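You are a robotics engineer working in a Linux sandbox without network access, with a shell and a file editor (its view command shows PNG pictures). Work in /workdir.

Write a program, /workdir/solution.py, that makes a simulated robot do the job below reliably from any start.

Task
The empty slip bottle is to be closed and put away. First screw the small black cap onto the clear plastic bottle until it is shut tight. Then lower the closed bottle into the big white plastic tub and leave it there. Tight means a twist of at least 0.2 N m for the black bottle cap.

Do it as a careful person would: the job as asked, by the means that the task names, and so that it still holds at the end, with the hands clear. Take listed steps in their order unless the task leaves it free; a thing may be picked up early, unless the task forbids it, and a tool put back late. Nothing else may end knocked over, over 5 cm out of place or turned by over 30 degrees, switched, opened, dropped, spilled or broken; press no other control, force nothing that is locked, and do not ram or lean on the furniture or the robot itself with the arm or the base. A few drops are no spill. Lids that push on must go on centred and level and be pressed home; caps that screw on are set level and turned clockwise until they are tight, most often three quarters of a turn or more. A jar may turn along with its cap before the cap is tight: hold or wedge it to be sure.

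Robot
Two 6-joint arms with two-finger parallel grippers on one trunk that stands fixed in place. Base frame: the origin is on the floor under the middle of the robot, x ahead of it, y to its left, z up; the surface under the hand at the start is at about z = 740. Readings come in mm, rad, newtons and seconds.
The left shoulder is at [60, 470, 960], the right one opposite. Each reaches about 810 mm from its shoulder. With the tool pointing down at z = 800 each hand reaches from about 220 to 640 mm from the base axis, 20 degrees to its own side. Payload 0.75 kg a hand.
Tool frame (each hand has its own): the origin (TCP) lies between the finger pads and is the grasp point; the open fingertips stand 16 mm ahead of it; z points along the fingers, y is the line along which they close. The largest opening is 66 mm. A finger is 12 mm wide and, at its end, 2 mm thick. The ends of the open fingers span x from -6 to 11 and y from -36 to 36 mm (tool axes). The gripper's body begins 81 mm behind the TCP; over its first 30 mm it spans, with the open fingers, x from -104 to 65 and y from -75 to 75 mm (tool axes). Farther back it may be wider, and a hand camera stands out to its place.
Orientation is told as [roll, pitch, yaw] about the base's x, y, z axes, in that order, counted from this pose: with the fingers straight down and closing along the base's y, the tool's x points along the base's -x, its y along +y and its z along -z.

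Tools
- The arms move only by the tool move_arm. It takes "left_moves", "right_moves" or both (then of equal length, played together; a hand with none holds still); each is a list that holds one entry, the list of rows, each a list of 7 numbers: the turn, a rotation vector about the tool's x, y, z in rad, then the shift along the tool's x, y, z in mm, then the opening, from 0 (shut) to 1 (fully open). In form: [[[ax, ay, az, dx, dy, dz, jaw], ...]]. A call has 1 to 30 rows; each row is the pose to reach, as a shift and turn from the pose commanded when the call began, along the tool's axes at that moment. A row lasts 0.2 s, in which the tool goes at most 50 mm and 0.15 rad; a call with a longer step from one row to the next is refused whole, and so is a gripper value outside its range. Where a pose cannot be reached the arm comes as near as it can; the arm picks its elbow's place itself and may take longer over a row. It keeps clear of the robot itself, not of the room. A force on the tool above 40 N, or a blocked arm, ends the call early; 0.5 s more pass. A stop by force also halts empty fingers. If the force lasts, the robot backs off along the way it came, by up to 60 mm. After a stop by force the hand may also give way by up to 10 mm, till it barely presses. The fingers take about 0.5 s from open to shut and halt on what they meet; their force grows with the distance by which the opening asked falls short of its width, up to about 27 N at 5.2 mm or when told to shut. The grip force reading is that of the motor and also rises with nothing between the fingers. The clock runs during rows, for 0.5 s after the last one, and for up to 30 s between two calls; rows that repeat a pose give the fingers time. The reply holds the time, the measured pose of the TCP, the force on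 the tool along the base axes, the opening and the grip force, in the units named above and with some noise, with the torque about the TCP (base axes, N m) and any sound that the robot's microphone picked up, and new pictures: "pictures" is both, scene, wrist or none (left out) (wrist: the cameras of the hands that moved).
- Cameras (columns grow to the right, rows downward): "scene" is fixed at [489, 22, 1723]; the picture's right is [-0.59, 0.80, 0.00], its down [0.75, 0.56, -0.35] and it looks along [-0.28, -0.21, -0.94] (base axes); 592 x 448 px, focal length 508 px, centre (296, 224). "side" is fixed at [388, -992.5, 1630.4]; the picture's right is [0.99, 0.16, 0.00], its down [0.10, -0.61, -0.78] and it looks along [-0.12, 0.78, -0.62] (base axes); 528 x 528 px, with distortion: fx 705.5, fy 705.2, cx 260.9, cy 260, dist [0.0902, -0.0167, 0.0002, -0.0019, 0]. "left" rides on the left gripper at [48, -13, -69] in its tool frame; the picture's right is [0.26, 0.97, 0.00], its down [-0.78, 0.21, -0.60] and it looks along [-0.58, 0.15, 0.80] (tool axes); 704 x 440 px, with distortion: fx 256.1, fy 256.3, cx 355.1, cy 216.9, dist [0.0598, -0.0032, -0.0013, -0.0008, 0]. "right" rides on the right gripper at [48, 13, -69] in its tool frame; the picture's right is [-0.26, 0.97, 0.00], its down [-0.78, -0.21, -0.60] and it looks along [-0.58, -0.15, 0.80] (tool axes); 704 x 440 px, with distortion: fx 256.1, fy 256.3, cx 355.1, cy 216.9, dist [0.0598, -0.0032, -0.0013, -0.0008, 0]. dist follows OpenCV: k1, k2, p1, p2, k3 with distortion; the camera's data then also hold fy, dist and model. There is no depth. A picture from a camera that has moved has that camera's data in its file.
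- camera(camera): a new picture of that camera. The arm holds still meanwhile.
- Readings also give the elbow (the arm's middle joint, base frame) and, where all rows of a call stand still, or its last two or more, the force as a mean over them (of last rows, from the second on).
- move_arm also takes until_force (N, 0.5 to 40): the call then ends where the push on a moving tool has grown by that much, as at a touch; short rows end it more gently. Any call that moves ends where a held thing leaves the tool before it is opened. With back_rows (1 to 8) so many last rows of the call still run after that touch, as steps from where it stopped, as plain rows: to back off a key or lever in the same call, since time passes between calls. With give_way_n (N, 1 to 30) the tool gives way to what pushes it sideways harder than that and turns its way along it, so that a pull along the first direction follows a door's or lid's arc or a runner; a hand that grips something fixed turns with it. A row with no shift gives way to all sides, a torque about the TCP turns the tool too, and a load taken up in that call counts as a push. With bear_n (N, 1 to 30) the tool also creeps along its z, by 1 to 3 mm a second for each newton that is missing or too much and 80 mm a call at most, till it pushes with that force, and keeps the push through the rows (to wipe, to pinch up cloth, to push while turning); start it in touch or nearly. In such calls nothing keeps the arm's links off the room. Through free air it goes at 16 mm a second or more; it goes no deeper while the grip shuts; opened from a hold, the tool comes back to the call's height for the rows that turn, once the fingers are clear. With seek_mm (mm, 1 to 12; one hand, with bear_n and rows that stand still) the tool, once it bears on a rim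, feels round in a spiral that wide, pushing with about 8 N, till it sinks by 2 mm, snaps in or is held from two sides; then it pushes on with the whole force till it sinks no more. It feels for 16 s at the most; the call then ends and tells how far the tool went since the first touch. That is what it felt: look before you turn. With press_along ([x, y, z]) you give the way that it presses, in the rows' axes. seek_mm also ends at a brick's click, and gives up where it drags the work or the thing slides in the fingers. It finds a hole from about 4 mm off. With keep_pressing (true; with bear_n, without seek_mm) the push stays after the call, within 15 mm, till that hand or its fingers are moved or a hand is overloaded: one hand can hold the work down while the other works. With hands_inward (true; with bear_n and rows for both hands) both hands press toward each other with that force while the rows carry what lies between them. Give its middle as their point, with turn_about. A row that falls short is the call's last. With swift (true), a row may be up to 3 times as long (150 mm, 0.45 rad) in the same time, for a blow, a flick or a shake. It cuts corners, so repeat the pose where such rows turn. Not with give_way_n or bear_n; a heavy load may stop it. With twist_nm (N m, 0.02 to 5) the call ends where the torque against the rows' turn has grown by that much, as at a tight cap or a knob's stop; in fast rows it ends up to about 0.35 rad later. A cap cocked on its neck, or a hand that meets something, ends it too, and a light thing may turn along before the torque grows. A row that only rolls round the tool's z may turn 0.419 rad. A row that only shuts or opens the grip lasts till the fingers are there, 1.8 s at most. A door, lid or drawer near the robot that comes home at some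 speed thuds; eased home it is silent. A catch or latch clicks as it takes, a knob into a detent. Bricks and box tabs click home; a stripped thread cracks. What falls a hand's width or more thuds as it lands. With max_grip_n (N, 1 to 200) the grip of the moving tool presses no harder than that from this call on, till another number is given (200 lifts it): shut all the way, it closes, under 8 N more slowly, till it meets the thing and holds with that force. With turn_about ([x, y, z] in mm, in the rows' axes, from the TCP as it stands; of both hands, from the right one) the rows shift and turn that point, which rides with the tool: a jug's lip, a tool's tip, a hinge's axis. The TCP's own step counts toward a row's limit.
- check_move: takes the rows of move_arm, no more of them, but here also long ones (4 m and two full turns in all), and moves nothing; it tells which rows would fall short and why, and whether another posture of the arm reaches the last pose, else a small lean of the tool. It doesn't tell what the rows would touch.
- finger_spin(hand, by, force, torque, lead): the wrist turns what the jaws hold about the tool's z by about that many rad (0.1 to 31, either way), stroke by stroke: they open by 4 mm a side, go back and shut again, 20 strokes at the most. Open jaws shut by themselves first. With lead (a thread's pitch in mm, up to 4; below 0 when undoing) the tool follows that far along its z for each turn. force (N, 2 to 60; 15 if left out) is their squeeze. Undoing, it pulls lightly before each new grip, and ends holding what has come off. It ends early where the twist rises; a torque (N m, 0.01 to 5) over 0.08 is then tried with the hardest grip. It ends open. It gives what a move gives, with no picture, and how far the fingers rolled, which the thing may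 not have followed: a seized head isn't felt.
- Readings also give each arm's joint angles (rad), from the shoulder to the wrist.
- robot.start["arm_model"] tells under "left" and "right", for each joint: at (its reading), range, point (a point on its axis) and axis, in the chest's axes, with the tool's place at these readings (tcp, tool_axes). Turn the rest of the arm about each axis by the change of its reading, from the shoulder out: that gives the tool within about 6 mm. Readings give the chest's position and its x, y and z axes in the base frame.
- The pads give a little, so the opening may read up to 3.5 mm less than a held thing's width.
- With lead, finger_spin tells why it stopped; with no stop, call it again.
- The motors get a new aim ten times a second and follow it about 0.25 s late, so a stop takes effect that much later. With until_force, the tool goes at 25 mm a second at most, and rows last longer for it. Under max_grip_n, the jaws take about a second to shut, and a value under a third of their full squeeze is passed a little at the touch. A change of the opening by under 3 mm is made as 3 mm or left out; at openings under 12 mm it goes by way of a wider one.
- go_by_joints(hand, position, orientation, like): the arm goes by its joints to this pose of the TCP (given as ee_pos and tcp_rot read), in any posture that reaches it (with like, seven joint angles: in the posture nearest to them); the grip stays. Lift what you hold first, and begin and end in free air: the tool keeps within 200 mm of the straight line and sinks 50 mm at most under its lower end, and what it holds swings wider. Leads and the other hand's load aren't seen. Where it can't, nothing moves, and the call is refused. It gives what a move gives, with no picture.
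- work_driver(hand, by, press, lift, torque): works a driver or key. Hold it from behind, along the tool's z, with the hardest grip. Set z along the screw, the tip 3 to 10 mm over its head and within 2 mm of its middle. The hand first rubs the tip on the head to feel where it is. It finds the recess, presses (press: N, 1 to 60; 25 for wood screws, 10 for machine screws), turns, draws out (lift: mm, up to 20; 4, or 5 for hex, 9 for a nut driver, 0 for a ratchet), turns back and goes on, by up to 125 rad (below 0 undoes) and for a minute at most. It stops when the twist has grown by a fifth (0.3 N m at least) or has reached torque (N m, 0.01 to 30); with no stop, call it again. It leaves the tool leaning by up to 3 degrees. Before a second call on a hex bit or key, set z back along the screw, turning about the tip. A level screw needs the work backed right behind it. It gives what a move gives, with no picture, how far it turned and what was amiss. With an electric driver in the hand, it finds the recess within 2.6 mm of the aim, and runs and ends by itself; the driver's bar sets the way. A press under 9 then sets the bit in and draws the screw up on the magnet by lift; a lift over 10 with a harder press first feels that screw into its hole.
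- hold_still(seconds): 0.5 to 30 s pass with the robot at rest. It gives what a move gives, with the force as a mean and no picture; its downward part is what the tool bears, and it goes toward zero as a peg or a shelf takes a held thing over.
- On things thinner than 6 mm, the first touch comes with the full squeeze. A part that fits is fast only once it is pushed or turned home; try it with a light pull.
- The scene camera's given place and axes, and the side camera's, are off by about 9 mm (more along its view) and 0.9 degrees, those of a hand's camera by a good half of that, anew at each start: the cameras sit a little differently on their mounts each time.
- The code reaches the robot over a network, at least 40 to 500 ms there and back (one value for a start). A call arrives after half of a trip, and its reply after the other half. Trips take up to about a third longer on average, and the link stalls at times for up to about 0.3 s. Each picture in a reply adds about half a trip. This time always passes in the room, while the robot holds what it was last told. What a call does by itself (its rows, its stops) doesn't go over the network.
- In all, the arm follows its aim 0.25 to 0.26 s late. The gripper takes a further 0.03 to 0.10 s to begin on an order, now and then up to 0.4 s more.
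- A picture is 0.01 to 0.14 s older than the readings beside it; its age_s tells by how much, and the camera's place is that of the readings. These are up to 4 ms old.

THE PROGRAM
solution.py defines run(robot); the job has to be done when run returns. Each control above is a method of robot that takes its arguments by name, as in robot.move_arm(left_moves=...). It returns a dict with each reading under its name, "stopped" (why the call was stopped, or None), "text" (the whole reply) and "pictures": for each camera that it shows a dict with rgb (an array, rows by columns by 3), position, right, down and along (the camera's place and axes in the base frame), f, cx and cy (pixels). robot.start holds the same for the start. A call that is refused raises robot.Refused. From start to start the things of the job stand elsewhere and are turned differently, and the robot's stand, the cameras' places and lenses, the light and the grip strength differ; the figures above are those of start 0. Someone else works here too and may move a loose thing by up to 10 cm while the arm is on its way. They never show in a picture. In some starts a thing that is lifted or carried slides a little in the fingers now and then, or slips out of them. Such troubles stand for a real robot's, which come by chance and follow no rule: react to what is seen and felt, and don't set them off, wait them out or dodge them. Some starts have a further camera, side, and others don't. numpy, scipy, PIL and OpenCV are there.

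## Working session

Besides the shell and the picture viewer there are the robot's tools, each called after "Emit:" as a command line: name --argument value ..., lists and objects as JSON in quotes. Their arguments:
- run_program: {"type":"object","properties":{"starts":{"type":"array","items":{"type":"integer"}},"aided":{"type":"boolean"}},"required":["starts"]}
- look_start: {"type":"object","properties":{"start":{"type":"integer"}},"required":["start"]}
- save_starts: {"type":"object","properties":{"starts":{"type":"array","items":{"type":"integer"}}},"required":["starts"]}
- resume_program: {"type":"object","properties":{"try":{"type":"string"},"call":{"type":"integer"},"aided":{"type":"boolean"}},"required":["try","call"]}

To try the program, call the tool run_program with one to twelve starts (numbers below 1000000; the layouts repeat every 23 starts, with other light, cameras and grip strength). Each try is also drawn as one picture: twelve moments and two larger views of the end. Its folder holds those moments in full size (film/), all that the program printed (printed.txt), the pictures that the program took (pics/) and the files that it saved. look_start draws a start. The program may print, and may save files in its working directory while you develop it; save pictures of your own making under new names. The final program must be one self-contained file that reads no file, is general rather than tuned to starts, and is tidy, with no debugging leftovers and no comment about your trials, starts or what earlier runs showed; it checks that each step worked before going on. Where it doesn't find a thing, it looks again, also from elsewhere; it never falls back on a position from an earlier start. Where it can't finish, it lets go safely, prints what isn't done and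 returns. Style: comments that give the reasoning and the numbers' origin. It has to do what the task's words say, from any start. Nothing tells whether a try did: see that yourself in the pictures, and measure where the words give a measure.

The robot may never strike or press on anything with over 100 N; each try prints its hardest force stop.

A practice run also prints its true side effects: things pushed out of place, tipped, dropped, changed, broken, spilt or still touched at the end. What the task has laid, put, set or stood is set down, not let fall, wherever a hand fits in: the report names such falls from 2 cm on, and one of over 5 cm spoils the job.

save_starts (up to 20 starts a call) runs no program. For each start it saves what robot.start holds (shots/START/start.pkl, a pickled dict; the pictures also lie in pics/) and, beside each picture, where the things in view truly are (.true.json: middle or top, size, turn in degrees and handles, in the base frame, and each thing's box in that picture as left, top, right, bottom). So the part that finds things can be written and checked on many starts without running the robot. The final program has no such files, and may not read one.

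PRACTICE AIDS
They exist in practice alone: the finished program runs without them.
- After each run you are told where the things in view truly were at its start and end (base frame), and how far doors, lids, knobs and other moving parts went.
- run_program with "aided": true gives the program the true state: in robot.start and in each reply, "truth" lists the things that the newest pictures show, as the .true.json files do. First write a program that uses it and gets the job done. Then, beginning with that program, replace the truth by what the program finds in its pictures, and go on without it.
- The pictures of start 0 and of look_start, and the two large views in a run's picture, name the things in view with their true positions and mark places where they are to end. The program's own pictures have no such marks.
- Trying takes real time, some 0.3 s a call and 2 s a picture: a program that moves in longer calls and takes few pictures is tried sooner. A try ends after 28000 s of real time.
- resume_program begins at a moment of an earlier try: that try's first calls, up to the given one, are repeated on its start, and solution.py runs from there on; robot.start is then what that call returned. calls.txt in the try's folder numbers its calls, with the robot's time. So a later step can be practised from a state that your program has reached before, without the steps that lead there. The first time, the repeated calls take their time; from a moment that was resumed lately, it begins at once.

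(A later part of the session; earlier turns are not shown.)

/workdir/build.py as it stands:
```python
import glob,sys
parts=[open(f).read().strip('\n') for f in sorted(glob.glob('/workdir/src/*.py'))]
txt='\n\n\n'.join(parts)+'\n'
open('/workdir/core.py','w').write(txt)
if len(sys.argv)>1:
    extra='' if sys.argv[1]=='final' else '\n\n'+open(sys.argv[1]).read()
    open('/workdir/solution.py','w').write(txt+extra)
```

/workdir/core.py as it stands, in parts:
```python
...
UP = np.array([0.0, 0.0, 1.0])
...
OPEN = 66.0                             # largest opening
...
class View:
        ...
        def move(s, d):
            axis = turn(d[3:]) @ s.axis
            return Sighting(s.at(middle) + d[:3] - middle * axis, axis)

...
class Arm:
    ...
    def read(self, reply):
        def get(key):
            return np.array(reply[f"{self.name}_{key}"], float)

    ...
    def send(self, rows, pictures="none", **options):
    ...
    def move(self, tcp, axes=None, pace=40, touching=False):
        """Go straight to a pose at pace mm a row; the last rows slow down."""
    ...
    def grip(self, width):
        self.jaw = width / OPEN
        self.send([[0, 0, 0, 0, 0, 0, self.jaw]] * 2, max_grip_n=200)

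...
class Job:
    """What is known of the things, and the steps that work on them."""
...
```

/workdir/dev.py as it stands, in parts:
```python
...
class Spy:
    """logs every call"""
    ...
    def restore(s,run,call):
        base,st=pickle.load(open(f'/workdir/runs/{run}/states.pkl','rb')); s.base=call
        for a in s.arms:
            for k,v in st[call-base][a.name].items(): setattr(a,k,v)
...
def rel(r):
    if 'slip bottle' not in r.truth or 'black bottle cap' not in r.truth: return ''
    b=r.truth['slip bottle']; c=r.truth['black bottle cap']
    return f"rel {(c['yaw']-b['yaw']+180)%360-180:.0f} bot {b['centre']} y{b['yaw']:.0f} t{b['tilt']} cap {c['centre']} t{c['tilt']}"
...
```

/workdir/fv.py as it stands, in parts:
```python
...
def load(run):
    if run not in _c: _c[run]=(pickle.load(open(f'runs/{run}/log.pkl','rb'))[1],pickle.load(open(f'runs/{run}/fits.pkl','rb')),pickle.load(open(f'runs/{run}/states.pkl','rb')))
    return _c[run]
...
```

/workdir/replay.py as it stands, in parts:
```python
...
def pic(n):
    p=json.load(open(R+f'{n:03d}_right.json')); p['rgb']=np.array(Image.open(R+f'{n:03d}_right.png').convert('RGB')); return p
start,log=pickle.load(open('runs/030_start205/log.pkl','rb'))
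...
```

```bash
cd /workdir && for s in 114 119 201; do echo "== $s"; grep -aE "CASE|RIM|Setback|tight|stands|Not done|END|survey" runs/032_start$s/printed.txt | cut -c1-220; done; sed -n '/The cap is tight/,$p' runs/032_start201/printed.txt | cut -c1-260 | head -60
```

```text
== 114
CASE rim(4,0,0)
[6] survey {'BOT': [279.0, 35.0], 'TUB': [452.0, -195.0], 'CAP': [373.0, 132.0]} [('bottle', [265.0, 40.0]), ('tub', [444.0, -191.0]), ('cap', [360.0, 140.0])]
RIM OFFSET [4. 0. 0.]
Setback: the cap did not go down over the neck
[41] survey {'BOT': [288.0, 47.0], 'TUB': [456.0, -193.0], 'CAP': [356.0, 130.0]} [('bottle', [265.0, 39.0]), ('tub', [444.0, -191.0]), ('cap', [329.0, 335.0])]
[54] survey {'BOT': [288.0, 47.0], 'TUB': [451.0, -195.0], 'CAP': [409.0, 133.0]} [('bottle', [265.0, 39.0]), ('tub', [444.0, -191.0]), ('cap', [396.0, 134.0])]
[92] t=223.5 tighten [] {}
The cap is tight: it has had a twist of 0.28 N m.
The closed bottle stands in the tub.
END cpu 78 sounds []
== 119
CASE rim(-3,3,0)
[6] survey {'BOT': [380.0, 29.0], 'TUB': [402.0, -181.0], 'CAP': [351.0, 139.0]} [('bottle', [384.0, 29.0]), ('tub', [405.0, -182.0]), ('cap', [360.0, 140.0])]
RIM OFFSET [-3.  3.  0.]
[45] t=98.2 tighten [] {}
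The cap is tight: it has had a twist of 0.27 N m.
The closed bottle stands in the tub.
END cpu 43 sounds []
== 201
CASE rim(0,-4,0)
[6] survey {'BOT': [426.0, -45.0], 'TUB': [483.0, -291.0], 'CAP': [316.0, 90.0]} [('bottle', [425.0, -44.0]), ('tub', [485.0, -288.0]), ('cap', [310.0, 90.0])]
Setback: the bottle is not where it was seen before
[19] survey {'BOT': [357.0, -34.0], 'TUB': [484.0, -287.0], 'CAP': [309.0, 94.0]} [('bottle', [362.0, -37.0]), ('tub', [485.0, -288.0]), ('cap', [310.0, 90.0])]
RIM OFFSET [ 0. -4.  0.]
Setback: the cap did not go down over the neck
[70] survey {'BOT': [242.0, -16.0], 'TUB': [482.0, -290.0], 'CAP': [309.0, 85.0]} [('bottle', [252.0, -22.0]), ('tub', [485.0, -288.0]), ('cap', [389.0, 173.0])]
[83] survey {'BOT': [247.0, -27.0], 'TUB': [482.0, -293.0], 'CAP': [308.0, 81.0]} [('bottle', [252.0, -22.0]), ('tub', [485.0, -288.0]), ('cap', [309.0, 88.0])]
Setback: the cap did not go down over the neck
[117] survey {'BOT': [245.0, -23.0], 'TUB': [483.0, -291.0], 'CAP': [309.0, 83.0]} [('bottle', [252.0, -23.0]), ('tub', [485.0, -288.0]), ('cap', [284.0, 136.0])]
[130] survey {'BOT': [243.0, -17.0], 'TUB': [482.0, -289.0], 'CAP': [311.0, 88.0]} [('bottle', [252.0, -23.0]), ('tub', [485.0, -288.0]), ('cap', [311.0, 87.0])]
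[167] t=387.6 tighten [] {}
Setback: the bottle is not where it was seen before
[195] survey {'CLO': [461.0, -182.0], 'TUB': [482.0, -291.0]} [('bottle', [348.0, -214.0]), ('tub', [485.0, -288.0]), ('cap', [408.0, -207.0])]
Setback: no hand can move the bottle to a better place
[219] survey {'CLO': [462.0, -182.0], 'TUB': [482.0, -291.0]} [('bottle', [348.0, -214.0]), ('tub', [485.0, -288.0]), ('cap', [408.0, -207.0])]
Setback: no hand can move the bottle to a better place
[243] survey {'CLO': [460.0, -183.0], 'TUB': [482.0, -291.0]} [('bottle', [348.0, -214.0]), ('tub', [485.0, -288.0]), ('cap', [408.0, -207.0])]
Setback: no hand can move the bottle to a better place
[267] survey {'CLO': [462.0, -182.0], 'TUB': [482.0, -291.0]} [('bottle', [348.0, -214.0]), ('tub', [485.0, -288.0]), ('cap', [408.0, -207.0])]
Setback: no hand can move the bottle to a better place
[285] survey {'CLO': [451.0, -183.0], 'TUB': [482.0, -291.0]} [('bottle', [348.0, -214.0]), ('tub', [485.0, -288.0]), ('cap', [408.0, -207.0])]
Setback: no hand can move the bottle to a better place
[303] survey {'CLO': [461.0, -182.0], 'TUB': [482.0, -291.0]} [('bottle', [348.0, -214.0]), ('tub', [485.0, -288.0]), ('cap', [408.0, -207.0])]
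Setback: no hand can move the bottle to a better place
Not done: the cap is not screwed on tight.
Not done: the bottle has not been stood in the tub.
END cpu 476 sounds []
```

View /workdir/runs/032_start201/film.png

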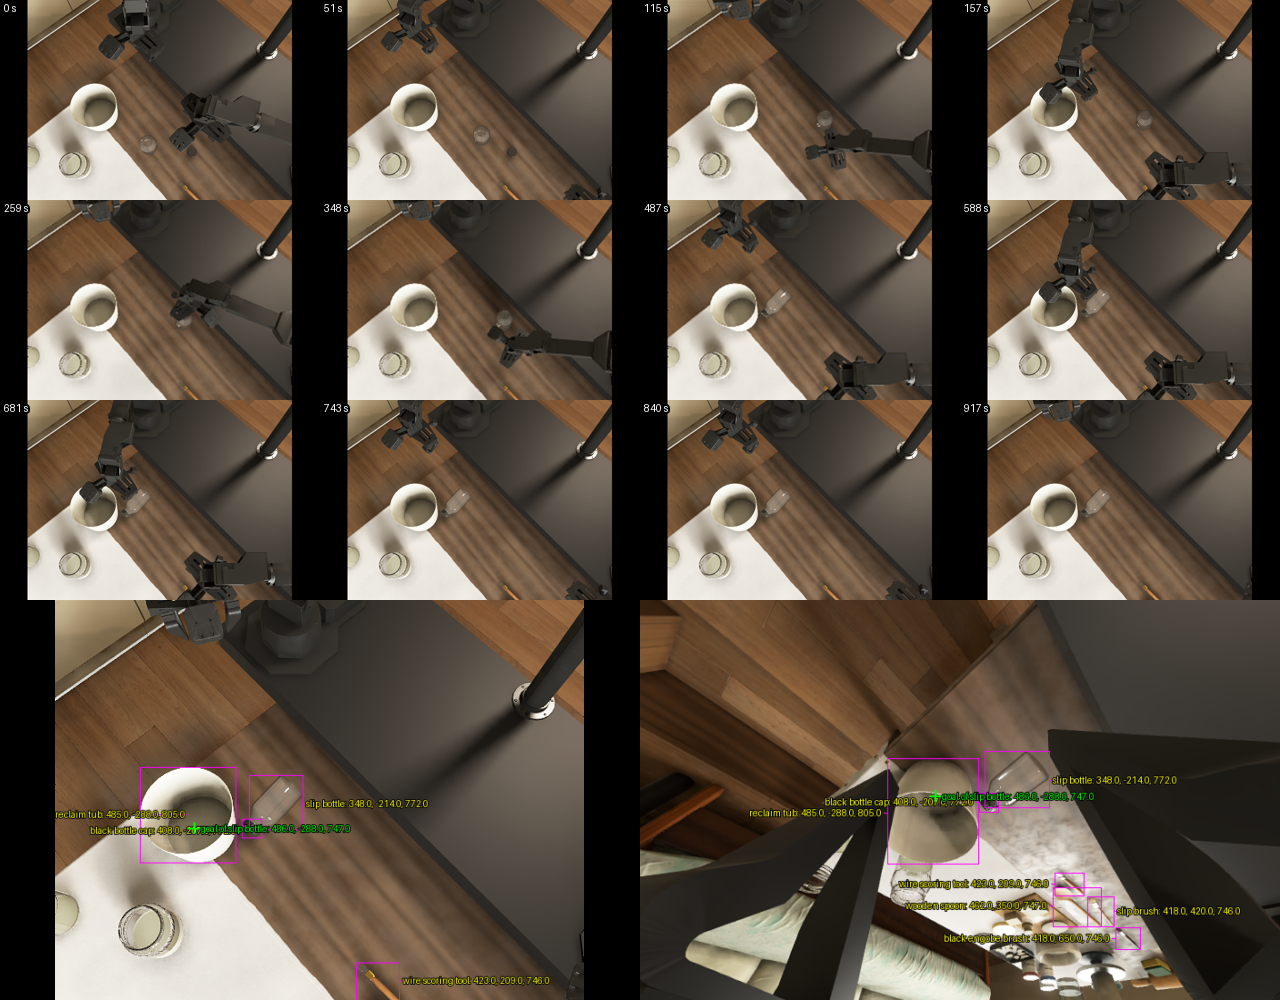

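```bash
cd /workdir && sed -n '/^\[130\] survey/,/^\[195\] survey/p' runs/032_start201/printed.txt | cut -c1-250 | tail -48; python3 - <<'E'
import pickle,numpy as np
np.set_printoptions(precision=1,suppress=True,linewidth=220)
start,log=pickle.load(open('/workdir/runs/032_start201/log.pkl','rb'))
for i in range(174,190):
    n,kw,rep=log[i]
    if n!='move_arm' or 'left_moves' not in kw: continue
    tr={t['name']:t for t in rep.get('truth',[])}
    f=lambda k:(tr[k]['centre'],tr[k]['tilt']) if k in tr else None
    rows=np.array(kw['left_moves'][0])
    print(i+1,rep['clock'],len(rows),np.round(rows[-1],2),rep['left_ee_pos'],'F',rep['left_ft_force'],rep['left_gripper_width'],f('slip bottle'),(rep['stopped'] or '')[:150],rep.get('sound',''))
E
```

```text
[130] survey {'BOT': [243.0, -17.0], 'TUB': [482.0, -289.0], 'CAP': [311.0, 88.0]} [('bottle', [252.0, -23.0]), ('tub', [485.0, -288.0]), ('cap', [311.0, 87.0])]
[130] t=308.3 set_cap [] {}
[130] t=308.3 take ['left', 'CAP'] {'roll': np.float64(-0.39999999999999813)}
[130] t=308.3 reach_for ['left', 'CAP', 0.0, -0.4] {}
  [133] l spot BOT [251.2 -27.4 737.3] tool [-103.1  -86.1  189.6] tilt [2.2 0. ] s0.71/0.59 skew [-2.3  3.4] tcp [310.3  88.1 930.1] rel -11 bot [252.0, -23.0, 804.0] y27 t0 cap [311.0, 87.0, 747.0] t0
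  [133] l spot CAP [312.8  82.  740.7] tool [ -7.6  -5.6 189.3] tilt [ 2.1 -0.3] s0.78/1.00 skew [-1.9  3.6] tcp [310.3  88.1 930.1] rel -11 bot [252.0, -23.0, 804.0] y27 t0 cap [311.0, 87.0, 747.0] t0
  [135] l spot BOT [248.3 -25.9 736.5] tool [-95.1 -83.1 113.8] tilt [0.6 0.2] s0.68/0.43 skew [-2.1  3.2] tcp [312.2  82.3 851. ] rel -11 bot [252.0, -23.0, 804.0] y27 t0 cap [311.0, 87.0, 747.0] t0
  [135] l spot CAP [311.6  82.9 738.1] tool [ -0.5  -1.4 112.9] tilt [ 0.4 -0.6] s0.82/1.00 skew [-1.4  3.6] tcp [312.2  82.3 851. ] rel -11 bot [252.0, -23.0, 804.0] y27 t0 cap [311.0, 87.0, 747.0] t0
  [137] l spot BOT None tcp [310.6  82.6 790.1] rel -11 bot [252.0, -23.0, 804.0] y27 t0 cap [311.0, 87.0, 747.0] t0
  [137] l spot CAP [310.5  83.  736.7] tool [-1.2 -0.5 53.3] tilt [ 0.5 -1.7] s0.84/1.00 skew [0.1 3.3] tcp [310.6  82.6 790.1] rel -11 bot [252.0, -23.0, 804.0] y27 t0 cap [311.0, 87.0, 747.0] t0
  [139] l spot BOT None tcp [310.5  83.4 757.2] rel -11 bot [252.0, -23.0, 804.0] y27 t0 cap [311.0, 87.0, 747.0] t0
  [139] l spot CAP [310.   82.  735.7] tool [-1.5 -1.1 21.4] tilt [ 0.8 -0.6] s0.78/1.00 skew [0.8 2.8] tcp [310.5  83.4 757.2] rel -11 bot [252.0, -23.0, 804.0] y27 t0 cap [311.0, 87.0, 747.0] t0
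  [140] grip l 0 -> 38.7 33.3N
  [142] load CAP tool [-1.8 -0.1 20.4] tilt [ 0.8 -0.8] s0.92/0.75 w38.7
  [146] load CAP tool [-1.8  0.3 20.8] tilt [0.7 1.6] s0.90/0.76 w38.7
  [146] l spot BOT [250.4 -29.1 734.2] tool [ -6.5  -9.2 197.5] tilt [ 2.4 -2.3] s0.84/0.79 skew [-1.6  5. ] tcp [249.4 -27.7 932. ] rel 158 bot [252.0, -23.0, 804.0] y27 t0 cap [249.0, -21.0, 924.0] t4
  [148] load CAP tool [-1.7  0.3 20.5] tilt [0.6 1.6] s0.94/0.75 w38.7
  [148] l spot BOT [249.8 -29.4 735.2] tool [ -4.4  -1.3 174.3] tilt [ 0.7 -0.6] s0.82/0.74 skew [-1.9  5.7] tcp [250.8 -32.  909.5] rel 158 bot [252.0, -23.0, 804.0] y27 t0 cap [251.0, -25.0, 901.0] t2
  [150] load CAP tool [-1.8  0.3 20.5] tilt [0.6 1.6] s0.94/0.74 w38.7
  [150] l spot BOT [250.4 -29.8 735.3] tool [ -1.3  -0.3 164.1] tilt [ 0.1 -0.2] s0.82/0.72 skew [-2.1  5.5] tcp [250.4 -30.5 899.4] rel 158 bot [252.0, -23.0, 804.0] y27 t0 cap [250.0, -23.0, 891.0] t2
  [152] load CAP tool [-1.7  0.2 20.4] tilt [0.6 1.7] s0.94/0.74 w38.7
  [152] l spot BOT [250.9 -30.2 735.2] tool [ -2.2   0.8 155.3] tilt [-0.3 -0.3] s0.82/0.69 skew [-2.3  5.3] tcp [251.  -31.5 890.5] rel 158 bot [252.0, -23.0, 804.0] y27 t0 cap [251.0, -24.0, 882.0] t2
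  [153] sink True miss [-0.  -0.4  0.2] F [-0.7  0.2 10.9]
  [154] bear 12.0 F [-4.2 11.1 11. ] tcp [251.4 -32.3 877.7]
[154] t=372.6 run_down [] {}
  [155] roll 2.27 T 0.06 F [ 0.1  0.9 12.8] tcp [251.8 -32.6 877. ] w38.7 rel 124 bot [254.0, -25.0, 805.0] y27 t1 cap [253.0, -25.0, 868.0] t1
  [156] roll 1.68 T 0.11 F [-1.1  6.  10.1] tcp [251.9 -32.4 876.4] w38.7 rel 90 bot [254.0, -26.0, 804.0] y27 t0 cap [254.0, -26.0, 868.0] t1
  [157] roll 1.07 T 0.07 F [-0.2  2.3 12.2] tcp [252.  -32.8 876.2] w38.7 rel 57 bot [254.0, -26.0, 805.0] y26 t1 cap [254.0, -27.0, 868.0] t1
  [158] roll 0.48 T 0.05 F [-1.6  8.3  9.8] tcp [251.9 -33.1 876.2] w38.7 rel 23 bot [254.0, -27.0, 805.0] y26 t1 cap [253.0, -28.0, 867.0] t2
  [159] roll -0.13 T 0.04 F [ 0.6 -4.4 13. ] tcp [251.6 -32.6 875.9] w38.7 rel -11 bot [253.0, -27.0, 805.0] y25 t2 cap [252.0, -28.0, 867.0] t2
  [160] roll -0.73 T 0.09 F [ 0.8 -3.  13.1] tcp [252.1 -32.4 875.5] w38.5 rel -45 bot [253.0, -27.0, 805.0] y25 t2 cap [252.0, -28.0, 867.0] t2
  [161] roll -1.33 T 0.08 F [-4.3 16.   7.5] tcp [252.6 -32.3 875.1] w38.5 rel -80 bot [253.0, -26.0, 805.0] y25 t2 cap [251.0, -27.0, 866.0] t2
  [162] roll -1.93 T 0.09 F [  5.5 -15.7  15.8] tcp [252.5 -32.9 874.6] w38.5 rel -115 bot [253.0, -26.0, 805.0] y26 t2 cap [251.0, -27.0, 866.0] t2
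  [163] roll -2.53 T 0.05 F [-0.2  1.9  7.6] tcp [251.9 -32.8 874.5] w38.5 rel -150 bot [252.0, -25.0, 805.0] y27 t2 cap [251.0, -26.0, 866.0] t2
  [164] roll -2.80 T 0.03 F [ 0.8 -3.6 10.5] tcp [251.6 -32.8 874.3] w38.5 rel -167 bot [252.0, -25.0, 805.0] y28 t2 cap [251.0, -26.0, 866.0] t2
  [165] bear 0 F [  5.4 -16.1   1.6] tcp [251.5 -33.3 874.4]
  [166] grip l 66.0 -> 65.5 0.0N
[167] t=387.6 tighten [] {}
[167] t=387.6 reach_for ['left', 'CLO'] {'roll': 2.8}
  [170] l spot CLO None tcp [252.6 -34.6 935.9] rel -167 bot [267.0, -27.0, 864.0] y-8 t2 cap [265.0, -27.0, 924.0] t2
Setback: the bottle is not where it was seen before
  [177] glance ['bottle'] {'CLO': [251.0, -30.0], 'TUB': [482.0, -290.0]}
  [183] glance ['bottle'] {'CLO': [251.0, -30.0], 'TUB': [482.0, -292.0]}
  [189] glance ['bottle'] {'CLO': [251.0, -30.0], 'TUB': [482.0, -291.0]}
  [195] glance [] {'CLO': [461.0, -182.0], 'TUB': [482.0, -291.0]}
[195] survey {'CLO': [461.0, -182.0], 'TUB': [482.0, -291.0]} [('bottle', [348.0, -214.0]), ('tub', [485.0, -288.0]), ('cap', [408.0, -207.0])]
176 404.6 1 [0. 0. 0. 0. 0. 0. 1.] [388.1, 170.3, 1023.0] F [7.2, -7.6, -0.4] 65.5 ([348.0, -214.0, 772.0], 90)  
178 415.2 9 [ -0.    0.    0.  172.4  33.1 -71.6   1. ] [211.1, 201.5, 1082.4] F [6.7, -11.8, 3.8] 65.5 ([348.0, -214.0, 772.0], 90)  
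182 418.9 1 [0. 0. 0. 0. 0. 0. 1.] [210.7, 202.1, 1082.2] F [5.4, -10.4, 2.1] 65.5 ([348.0, -214.0, 772.0], 90)  
184 436.4 7 [ -0.    0.    0.  -75.1 -75.7  31.9   1. ] [284.0, 130.5, 1060.2] F [-9.8, 14.4, -8.9] 65.5 ([348.0, -214.0, 772.0], 90)  
188 439.8 1 [0. 0. 0. 0. 0. 0. 1.] [284.5, 130.0, 1060.6] F [-7.5, 12.2, -7.1] 65.5 ([348.0, -214.0, 772.0], 90)  
190 459.9 9 [  0.   -0.   -0.  -40.1 201.1  35.3   1. ] [330.2, 330.2, 1030.9] F [11.0, -8.7, 4.4] 65.5 ([348.0, -214.0, 772.0], 90)  
```

```bash
cd /workdir && python3 - <<'E'
import pickle,numpy as np
np.set_printoptions(precision=1,suppress=True,linewidth=220)
start,log=pickle.load(open('/workdir/runs/032_start201/log.pkl','rb'))
for i in range(162,174):
    n,kw,rep=log[i]
    if n!='move_arm': continue
    h='left' if 'left_moves' in kw else 'right'
    tr={t['name']:t for t in rep.get('truth',[])}
    f=lambda k:(tr[k]['centre'],tr[k]['yaw'],tr[k]['tilt']) if k in tr else None
    rows=np.array(kw[h+'_moves'][0])
    print(i+1,h[0],rep['clock'],len(rows),np.round(rows[-1],2),rep[h+'_ee_pos'],'F',rep[h+'_ft_force'],rep[h+'_gripper_width'],rep[h+'_grip_force'],f('slip bottle'),f('black bottle cap'),(rep['stopped'] or '')[:150],rep.get('sound',''))
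for i in (165,166,167,168,169): print(i+1,[l for l in log[i][2]['text'].split('\n') if not l.startswith(('left_','right_','chest','clock'))])
E
ls runs/032_start201/pics | grep png | tr '\n' ' ' | sed 's/.png//g' | cut -c600-1100
```

```text
163 l 382.0 2 [0.  0.  0.6 0.  0.  0.  0. ] [251.9, -32.8, 874.5] F [-0.2, 1.9, 7.6] 38.5 32.2 ([252.0, -25.0, 805.0], 27.0, 2) ([251.0, -26.0, 866.0], -123.0, 2)  
164 l 382.9 1 [0.  0.  0.3 0.  0.  0.  0. ] [251.6, -32.8, 874.3] F [0.8, -3.6, 10.5] 38.5 32.6 ([252.0, -25.0, 805.0], 28.0, 2) ([251.0, -26.0, 866.0], -139.0, 2)  
165 l 384.5 5 [ -0.    0.1  -0.    7.3  -0.8 -23.9   0. ] [251.5, -33.3, 874.4] F [5.4, -16.1, 1.6] 38.5 33.0 ([252.0, -25.0, 805.0], 27.0, 2) ([251.0, -26.0, 866.0], -140.0, 2)  
166 l 385.8 2 [0. 0. 0. 0. 0. 0. 1.] [251.5, -32.8, 873.1] F [6.1, -19.9, 0.7] 65.5 0.0 ([261.0, -17.0, 805.0], 29.0, 1) ([262.0, -18.0, 865.0], -138.0, 1)  
167 l 387.6 6 [ -0.    0.    0.    3.3  -3.9 -42.9   1. ] [251.7, -33.3, 903.6] F [-0.4, 1.0, -9.3] 65.5 0.1 ([262.0, -17.0, 835.0], 29.0, 1) ([262.0, -18.0, 896.0], -138.0, 1)  
168 l 389.3 5 [  0.   -0.   -0.    1.1  -2.8 -26.7   1. ] [252.4, -34.0, 931.7] F [-0.4, 2.8, -9.4] 65.5 0.2 ([262.0, -18.0, 863.0], 29.0, 1) ([262.0, -19.0, 924.0], -138.0, 1)  
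169 l 393.0 15 [ 0.   0.  -5.6  0.   0.   0.   1. ] [252.6, -34.6, 935.6] F [6.9, -16.8, -1.3] 65.5 0.0 ([267.0, -27.0, 867.0], -9.0, 1) ([266.0, -28.0, 928.0], -176.0, 1)  
170 l 393.8 1 [0. 0. 0. 0. 0. 0. 1.] [252.6, -34.6, 935.9] F [3.7, -11.4, -2.6] 65.5 0.1 ([267.0, -27.0, 864.0], -8.0, 2) ([265.0, -27.0, 924.0], -175.0, 2)  
171 l 396.6 7 [0.  0.  2.8 0.  0.  0.  1. ] [252.2, -33.5, 936.2] F [3.7, -11.5, -2.4] 65.5 0.1 ([348.0, -213.0, 772.0], -83.0, 90) ([408.0, -206.0, 772.0], 97.0, 90)  
172 l 400.2 15 [ -0.    0.   -1.2 151.2 201.7 -65.2   1. ] [388.0, 169.6, 1022.4] F [9.7, -9.6, 0.8] 65.5 0.0 ([348.0, -214.0, 772.0], -83.0, 90) ([408.0, -207.0, 772.0], 97.0, 90)  
173 r 403.3 12 [  -0.     0.     1.1 -253.7   -5.7   65.2    1. ] [389.8, -211.6, 1020.2] F [-11.1, -9.6, -4.1] 66.0 0.1 ([348.0, -214.0, 772.0], -83.0, 90) ([408.0, -207.0, 772.0], 97.0, 90)  
166 ["left joints allow a turn about the tool's z of: [0.175, -5.76]"]
167 ["left joints allow a turn about the tool's z of: [0.175, -5.76]"]
168 ["left joints allow a turn about the tool's z of: [0.175, -5.76]"]
169 ["left joints allow a turn about the tool's z of: [5.76, -0.175]"]
170 ["left joints allow a turn about the tool's z of: [5.76, -0.175]"]
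04_scene 205_side 206_left 207_right 210_scene 211_side 212_left 213_right 216_scene 217_side 218_left 219_right 223_scene 224_side 225_left 226_right 230_scene 231_side 232_left 233_right 236_scene 237_side 238_left 239_right 242_scene 243_side 244_left 245_right 248_scene 249_side 250_left 251_right 255_scene 256_side 257_left 258_right 261_scene 262_side 263_left 264_right 267_scene 268_side 269_left 270_right 273_scene 274_side 275_left 276_right 279_scene 280_side 281_left 282_right 285_scen
```

```bash
cd /workdir && ls runs/032_start201/pics | grep left.png | tr '\n' ' ' | sed 's/_left.png//g'; echo; ls runs/031_start117/pics | grep right.png | tr '\n' ' ' | sed 's/_right.png//g'
```

```text
000 005 022 049 052 054 057 060 065 068 070 072 086 101 107 109 112 114 118 122 125 127 129 140 155 160 162 164 166 170 174 176 178 181 200 206 212 218 225 232 238 244 250 257 263 269 275 281 287 293 299 305 311 317 323 329 335 
000 006 118 120 122 126 130 134 136 139 144 
```

```bash
cd /workdir && python3 - <<'E'
import cv2,numpy as np
def g(f): return (255*(cv2.imread(f)/255.)**.65).astype(np.uint8)
a=g('runs/032_start201/pics/200_left.png'); b=g('runs/032_start201/pics/181_left.png'); c=g('runs/031_start117/pics/139_right.png')
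z=lambda im,x,y: cv2.resize(im[y:y+147,x:x+235],(704,440),interpolation=cv2.INTER_CUBIC)
cv2.imwrite('v/t.png',np.vstack([np.hstack([a,z(a,330,80)]),np.hstack([z(b,250,90),z(c,240,120)])]))
E
```

```text
(no output)
```

View /workdir/v/t.png

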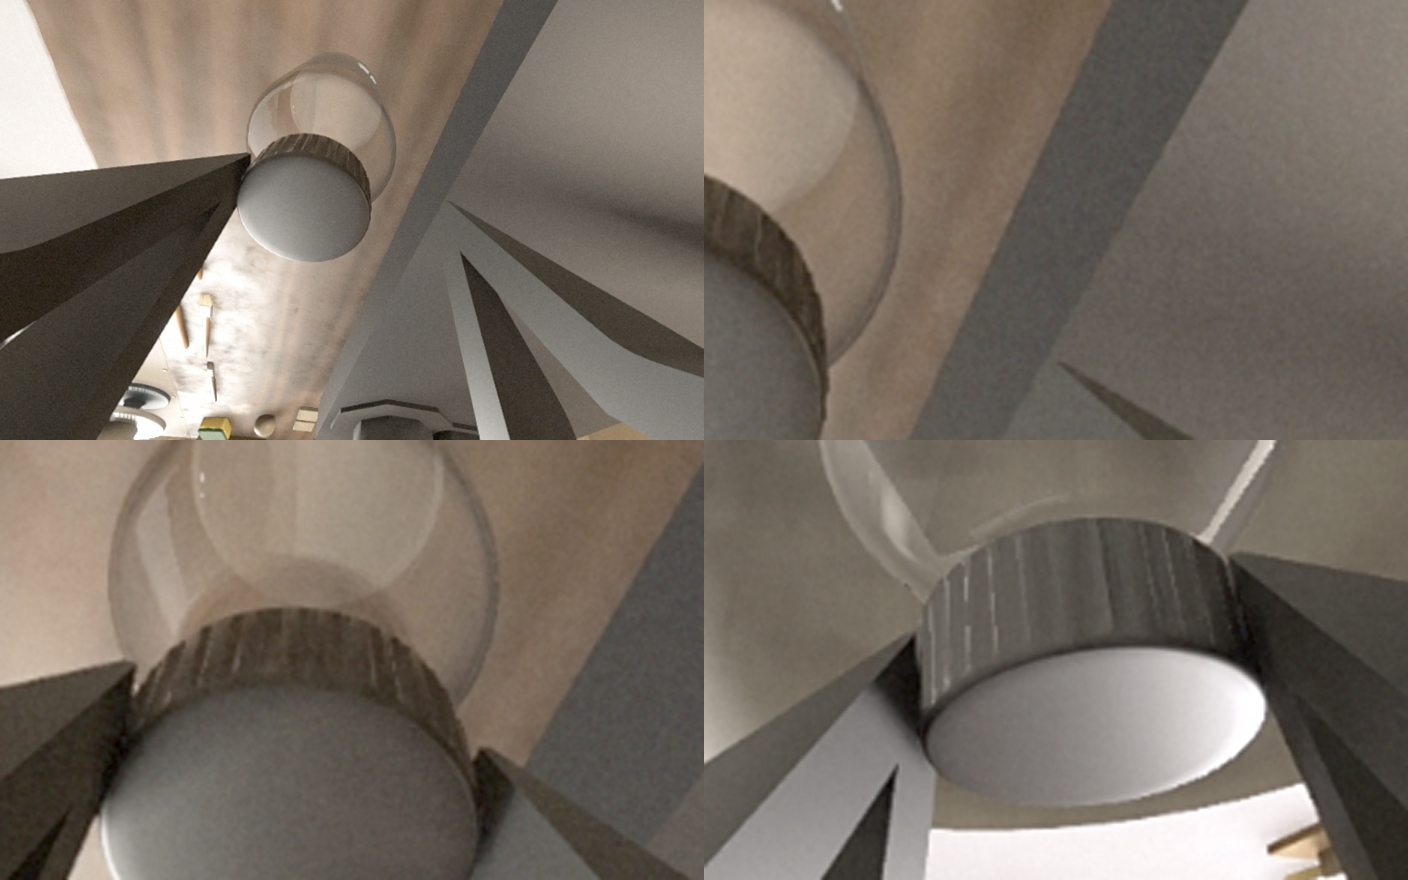

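```bash
cd /workdir && cat > exp_head.py <<'E'

import sys; sys.path.insert(0,'/workdir')
import dev
from dev import *
dev.KEEP=('command','checks','skew','lens','jaw')
def setup(robot,run,call,hand='left'):
    r=Spy(robot,0); start0,_=pickle.load(open(f'/workdir/runs/{run}/log.pkl','rb'))
    s=dict(start0); s.update(robot.start); r.start=s
    job=Job(r); r.arms=job.arms; r.restore(run,call)
    for a in job.arms: a.read(s)
    arm=getattr(job,hand)
    def show(tag):
        rep=arm.send([[0,0,0,0,0,0,arm.jaw]])
        print(f'{tag:22s} t={rep["clock"]} tcp {arm.tcp} w{arm.width} g{arm.squeeze} F{arm.force}',rel(r))
    return r,job,arm,show
E
cat > exp1.py <<'E'
def run(robot):
    r,job,arm,show=setup(robot,'032_start201',165)
    print(rel(r))
    arm.grip(OPEN); show('opened')
    for k in range(6):
        r.hold_still(seconds=4); show('waited')
    arm.move(arm.tcp+8*UP,pace=8); show('up 8')
    for k in range(5):
        r.hold_still(seconds=4); show('waited')
E
cat exp_head.py exp1.py > exp.py && python3 build.py exp.py
```

```text
(no output)
```

Emit:
resume_program --try "032_start201" --call 165 --aided true

```text
start 201: the program ran to its end; ended at 450 s after 26 calls; force stops 0; side effects: none; picture: runs/033_start201/film.png
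truly, at the start (base frame, mm): slip bottle middle [425.0, -44.0, 804.0], turned 15.0 degrees; reclaim tub middle [485.0, -288.0, 805.0], turned 98.0 degrees; black bottle cap middle [310.0, 90.0, 747.0], turned -90.0 degrees; wire scoring tool middle [423.0, 209.0, 746.0], turned -86.0 degrees
truly, at the end (base frame, mm): slip bottle middle [264.0, -17.0, 804.0], turned 31.0 degrees; reclaim tub middle [485.0, -288.0, 805.0], turned 98.0 degrees; black bottle cap middle [264.0, -17.0, 865.0], turned -136.0 degrees; wire scoring tool middle [423.0, 209.0, 746.0], turned -86.0 degrees; wooden spoon middle [462.0, 350.0, 747.0], turned -89.0 degrees
rel -167 bot [252.0, -25.0, 805.0] y27 t2 cap [251.0, -26.0, 866.0] t2
opened                 t=386.9 tcp [251.5 -33.1 873.1] w65.5 g0.1 F[  3.4 -10.6  -0.6] rel -167 bot [261.0, -17.0, 805.0] y29 t1 cap [262.0, -18.0, 866.0] t1
waited                 t=392.4 tcp [251.6 -33.  873.5] w65.5 g0.1 F[ 3.2 -8.3 -0.3] rel -166 bot [262.0, -17.0, 805.0] y29 t1 cap [262.0, -18.0, 866.0] t1
waited                 t=397.8 tcp [251.6 -32.9 873.9] w65.5 g0.1 F[ 1.8 -5.7 -1.1] rel -167 bot [262.0, -17.0, 806.0] y30 t1 cap [262.0, -18.0, 866.0] t1
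waited                 t=403.3 tcp [251.6 -32.7 874.3] w65.5 g0.1 F[ 1.4 -3.7 -0.5] rel -167 bot [262.0, -17.0, 806.0] y30 t1 cap [262.0, -18.0, 867.0] t1
waited                 t=408.8 tcp [251.7 -32.8 874.7] w65.5 g0.2 F[ 1.  -3.  -0.6] rel -167 bot [262.0, -18.0, 807.0] y30 t1 cap [262.0, -18.0, 867.0] t1
waited                 t=414.3 tcp [251.9 -33.  875.4] w65.5 g0.0 F[ 0.5 -4.7 -1.6] rel -167 bot [263.0, -17.0, 805.0] y31 t1 cap [262.0, -18.0, 866.0] t1
waited                 t=419.8 tcp [252.  -33.1 875.8] w65.5 g0.1 F[ 0.5 -3.3 -1.3] rel -167 bot [263.0, -17.0, 805.0] y31 t1 cap [262.0, -18.0, 866.0] t1
up 8                   t=422.3 tcp [252.2 -33.3 885.5] w65.5 g0.1 F[-0.8  0.9 -8.5] rel -167 bot [263.0, -17.0, 805.0] y31 t1 cap [262.0, -18.0, 865.0] t1
waited                 t=427.8 tcp [252.5 -34.3 888.3] w65.5 g0.0 F[ 1.1 -4.7 -6.3] rel -167 bot [264.0, -17.0, 804.0] y31 t0 cap [264.0, -17.0, 865.0] t0
waited                 t=433.3 tcp [253.  -34.5 890.2] w65.5 g0.1 F[  4.9 -15.5  -2.7] rel -167 bot [264.0, -17.0, 804.0] y31 t0 cap [264.0, -17.0, 865.0] t0
waited                 t=438.8 tcp [252.9 -34.5 891.5] w65.5 g0.0 F[  3.7 -12.2  -3. ] rel -167 bot [264.0, -17.0, 804.0] y31 t0 cap [264.0, -17.0, 865.0] t0
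waited                 t=444.2 tcp [253.1 -34.4 892.8] w65.5 g0.0 F[  2.2 -10.2  -2.6] rel -167 bot [264.0, -17.0, 804.0] y31 t0 cap [264.0, -17.0, 865.0] t0
waited                 t=449.7 tcp [253.1 -34.6 893.8] w65.5 g0.0 F[ 2.8 -8.5 -1.7] rel -167 bot [264.0, -17.0, 804.0] y31 t0 cap [264.0, -17.0, 865.0] t0
```

```bash
cd /workdir && cat > exp1.py <<'E'
def run(robot):
    r,job,arm,show=setup(robot,'032_start201',165)
    print(rel(r))
    for f in (20,12,6,2):
        arm.send([[0,0,0,0,0,0,0]]*4,max_grip_n=f); show(f'force {f}')
    for w in (42,45,50,58,66):
        arm.jaw=w/66; arm.send([[0,0,0,0,0,0,arm.jaw]]*2); show(f'open {w}')
    arm.move(arm.tcp+8*UP,pace=8); show('up 8')
E
cat exp_head.py exp1.py > exp.py && python3 build.py exp.py
```

```text
(no output)
```

Emit:
resume_program --try "032_start201" --call 165 --aided true

```text
start 201: the program ran to its end; ended at 414 s after 20 calls; force stops 0; side effects: none; picture: runs/034_start201/film.png
truly, at the start (base frame, mm): slip bottle middle [425.0, -44.0, 804.0], turned 15.0 degrees; reclaim tub middle [485.0, -288.0, 805.0], turned 98.0 degrees; black bottle cap middle [310.0, 90.0, 747.0], turned -90.0 degrees; wire scoring tool middle [423.0, 209.0, 746.0], turned -86.0 degrees
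truly, at the end (base frame, mm): slip bottle middle [260.0, -19.0, 804.0], turned 31.0 degrees; reclaim tub middle [485.0, -288.0, 805.0], turned 98.0 degrees; black bottle cap middle [260.0, -19.0, 865.0], turned -135.0 degrees; wire scoring tool middle [423.0, 209.0, 746.0], turned -86.0 degrees; wooden spoon middle [462.0, 350.0, 747.0], turned -89.0 degrees
rel -167 bot [252.0, -25.0, 805.0] y27 t2 cap [251.0, -26.0, 866.0] t2
force 20               t=387.2 tcp [251.5 -33.2 874.4] w65.7 g0.1 F[ 0.2 -0.3 -4.4] rel -167 bot [261.0, -17.0, 806.0] y29 t1 cap [261.0, -18.0, 867.0] t1
force 12               t=391.6 tcp [251.5 -33.5 874.7] w66.0 g0.1 F[ 0.7 -3.  -2.3] rel -167 bot [262.0, -18.0, 806.0] y30 t1 cap [262.0, -19.0, 867.0] t1
force 6                t=395.9 tcp [251.4 -33.3 874.9] w66.0 g0.0 F[-2.5  9.2 -4.5] rel -166 bot [260.0, -19.0, 804.0] y31 t0 cap [260.0, -19.0, 865.0] t0
force 2                t=400.2 tcp [252.3 -33.7 875.1] w65.7 g0.0 F[ 1.3 -1.8 -1.6] rel -167 bot [260.0, -19.0, 804.0] y31 t0 cap [260.0, -19.0, 865.0] t0
open 42                t=403.5 tcp [252.2 -33.6 875.3] w40.6 g0.0 F[ 1.4 -4.9 -0.9] rel -166 bot [255.0, -22.0, 807.0] y31 t5 cap [251.0, -25.0, 867.0] t5
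open 45                t=405.6 tcp [252.3 -33.5 875.3] w44.7 g0.0 F[ 0.7 -6.1 -0.3] rel -166 bot [256.0, -21.0, 806.0] y31 t4 cap [253.0, -24.0, 867.0] t4
open 50                t=407.7 tcp [252.3 -33.4 875.4] w49.6 g0.0 F[ 1.8 -6.  -1.2] rel -166 bot [257.0, -21.0, 806.0] y31 t3 cap [255.0, -22.0, 866.0] t3
open 58                t=409.8 tcp [252.3 -33.3 875.5] w57.8 g0.0 F[ 1.4 -5.6 -0.6] rel -166 bot [259.0, -19.0, 805.0] y31 t1 cap [258.0, -20.0, 865.0] t1
open 66                t=411.9 tcp [252.3 -33.3 875.5] w65.7 g0.0 F[ 1.4 -6.2  0.1] rel -166 bot [260.0, -19.0, 804.0] y31 t0 cap [260.0, -19.0, 865.0] t0
up 8                   t=414.4 tcp [252.2 -33.4 886.2] w65.7 g0.0 F[ 0.   1.  -9.1] rel -166 bot [260.0, -19.0, 804.0] y31 t0 cap [260.0, -19.0, 865.0] t0
```

```bash
cd /workdir && sed -i 's/    arm=getattr(job,hand)/    arm=getattr(job,hand); arm.jaw=0.0/' exp_head.py && cat exp_head.py exp1.py > exp.py && python3 build.py exp.py
```

```text
(no output)
```

Emit:
resume_program --try "032_start201" --call 165 --aided true

```text
start 201: the program ran to its end; ended at 406 s after 20 calls; force stops 0; side effects: slip bottle/cap is still touched; slip bottle does not stay where it was left; slip bottle/cap does not stay where it was left; picture: runs/035_start201/film.png
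truly, at the start (base frame, mm): slip bottle middle [425.0, -44.0, 804.0], turned 15.0 degrees; reclaim tub middle [485.0, -288.0, 805.0], turned 98.0 degrees; black bottle cap middle [310.0, 90.0, 747.0], turned -90.0 degrees; wire scoring tool middle [423.0, 209.0, 746.0], turned -86.0 degrees
truly, at the end (base frame, mm): slip bottle middle [262.0, -17.0, 818.0], turned 28.0 degrees; reclaim tub middle [485.0, -288.0, 805.0], turned 98.0 degrees; black bottle cap middle [262.0, -18.0, 878.0], turned -138.0 degrees; wire scoring tool middle [423.0, 209.0, 746.0], turned -86.0 degrees; wooden spoon middle [462.0, 350.0, 747.0], turned -89.0 degrees
rel -167 bot [252.0, -25.0, 805.0] y27 t2 cap [251.0, -26.0, 866.0] t2
force 20               t=386.9 tcp [251.6 -33.3 874.3] w38.7 g20.3 F[  7.5 -21.1   1.4] rel -167 bot [252.0, -25.0, 805.0] y27 t2 cap [251.0, -26.0, 866.0] t2
force 12               t=389.2 tcp [251.5 -32.9 874.8] w38.9 g13.2 F[-0.6  1.  -2.3] rel -167 bot [252.0, -24.0, 806.0] y27 t2 cap [251.0, -26.0, 866.0] t2
force 6                t=391.5 tcp [251.7 -33.4 874.7] w39.0 g6.9 F[  5.  -13.4   1.2] rel -167 bot [253.0, -25.0, 806.0] y27 t2 cap [251.0, -26.0, 866.0] t2
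force 2                t=393.8 tcp [251.7 -33.4 874.9] w39.1 g4.0 F[ 0.8 -2.2 -1.3] rel -167 bot [253.0, -25.0, 806.0] y27 t2 cap [251.0, -26.0, 866.0] t2
open 42                t=395.7 tcp [251.8 -33.2 874.8] w42.1 g0.0 F[-0.3 -2.  -1.6] rel -167 bot [253.0, -25.0, 806.0] y28 t1 cap [252.0, -25.0, 867.0] t1
open 45                t=397.6 tcp [251.8 -33.2 875. ] w45.1 g0.1 F[ 0.5 -2.1 -2.2] rel -167 bot [254.0, -24.0, 806.0] y28 t1 cap [253.0, -24.0, 867.0] t1
open 50                t=399.7 tcp [251.8 -33.2 875.1] w50.2 g0.0 F[ 0.9 -3.  -2. ] rel -167 bot [255.0, -22.0, 807.0] y28 t1 cap [255.0, -23.0, 867.0] t1
open 58                t=401.8 tcp [251.6 -33.  875.5] w58.2 g0.1 F[-3.4  8.8 -4.2] rel -167 bot [258.0, -20.0, 807.0] y28 t1 cap [258.0, -20.0, 868.0] t1
open 66                t=403.9 tcp [251.6 -33.  875.6] w66.0 g0.0 F[ 2.4 -5.   0.5] rel -167 bot [261.0, -17.0, 808.0] y28 t1 cap [261.0, -18.0, 868.0] t1
up 8                   t=406.4 tcp [252.  -32.9 885.7] w66.0 g0.0 F[-0.2  1.2 -9.4] rel -166 bot [262.0, -17.0, 818.0] y28 t1 cap [262.0, -18.0, 878.0] t1
```

```bash
cd /workdir && cat > exp1.py <<'E'
def run(robot):
    r,job,arm,show=setup(robot,'032_start201',165)
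    z0=arm.tcp.copy()
    arm.grip(OPEN); show('open')
    def stuck():
        arm.move(z0+7*UP,pace=6); show('  up')
        return r.T('slip bottle')[2]>807
    for depth in (2,4,6,9):
        if not stuck(): break
        arm.move(z0-depth*UP,pace=4,touching=True); show(f'down {depth}')
    else: stuck()
E
cat exp_head.py exp1.py > exp.py && python3 build.py exp.py
```

```text
(no output)
```

Emit:
resume_program --try "032_start201" --call 165 --aided true

```text
start 201: the program ran to its end; ended at 395 s after 8 calls; force stops 0; side effects: slip bottle/cap is still touched; picture: runs/036_start201/film.png
truly, at the start (base frame, mm): slip bottle middle [425.0, -44.0, 804.0], turned 15.0 degrees; reclaim tub middle [485.0, -288.0, 805.0], turned 98.0 degrees; black bottle cap middle [310.0, 90.0, 747.0], turned -90.0 degrees; wire scoring tool middle [423.0, 209.0, 746.0], turned -86.0 degrees
truly, at the end (base frame, mm): slip bottle middle [262.0, -18.0, 805.0], turned 29.0 degrees; reclaim tub middle [485.0, -288.0, 805.0], turned 98.0 degrees; black bottle cap middle [261.0, -18.0, 865.0], turned -137.0 degrees; wire scoring tool middle [423.0, 209.0, 746.0], turned -86.0 degrees; wooden spoon middle [462.0, 350.0, 747.0], turned -89.0 degrees
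open                   t=386.8 tcp [251.5 -33.1 873.1] w65.5 g0.1 F[  3.4 -10.6  -0.6] rel -167 bot [261.0, -17.0, 805.0] y29 t1 cap [262.0, -18.0, 865.0] t1
  up                   t=389.3 tcp [252.  -33.5 882.7] w65.5 g0.1 F[-0.5  0.5 -8.4] rel -166 bot [262.0, -18.0, 814.0] y29 t1 cap [262.0, -19.0, 875.0] t1
down 2                 t=392.2 tcp [251.9 -33.5 872.6] w65.5 g0.2 F[ 0.6 -3.   5.4] rel -166 bot [262.0, -18.0, 805.0] y29 t1 cap [261.0, -18.0, 865.0] t1
  up                   t=394.7 tcp [252.4 -33.8 882.1] w65.5 g0.0 F[-0.3  0.5 -8.8] rel -166 bot [262.0, -18.0, 805.0] y29 t0 cap [261.0, -18.0, 865.0] t0
```

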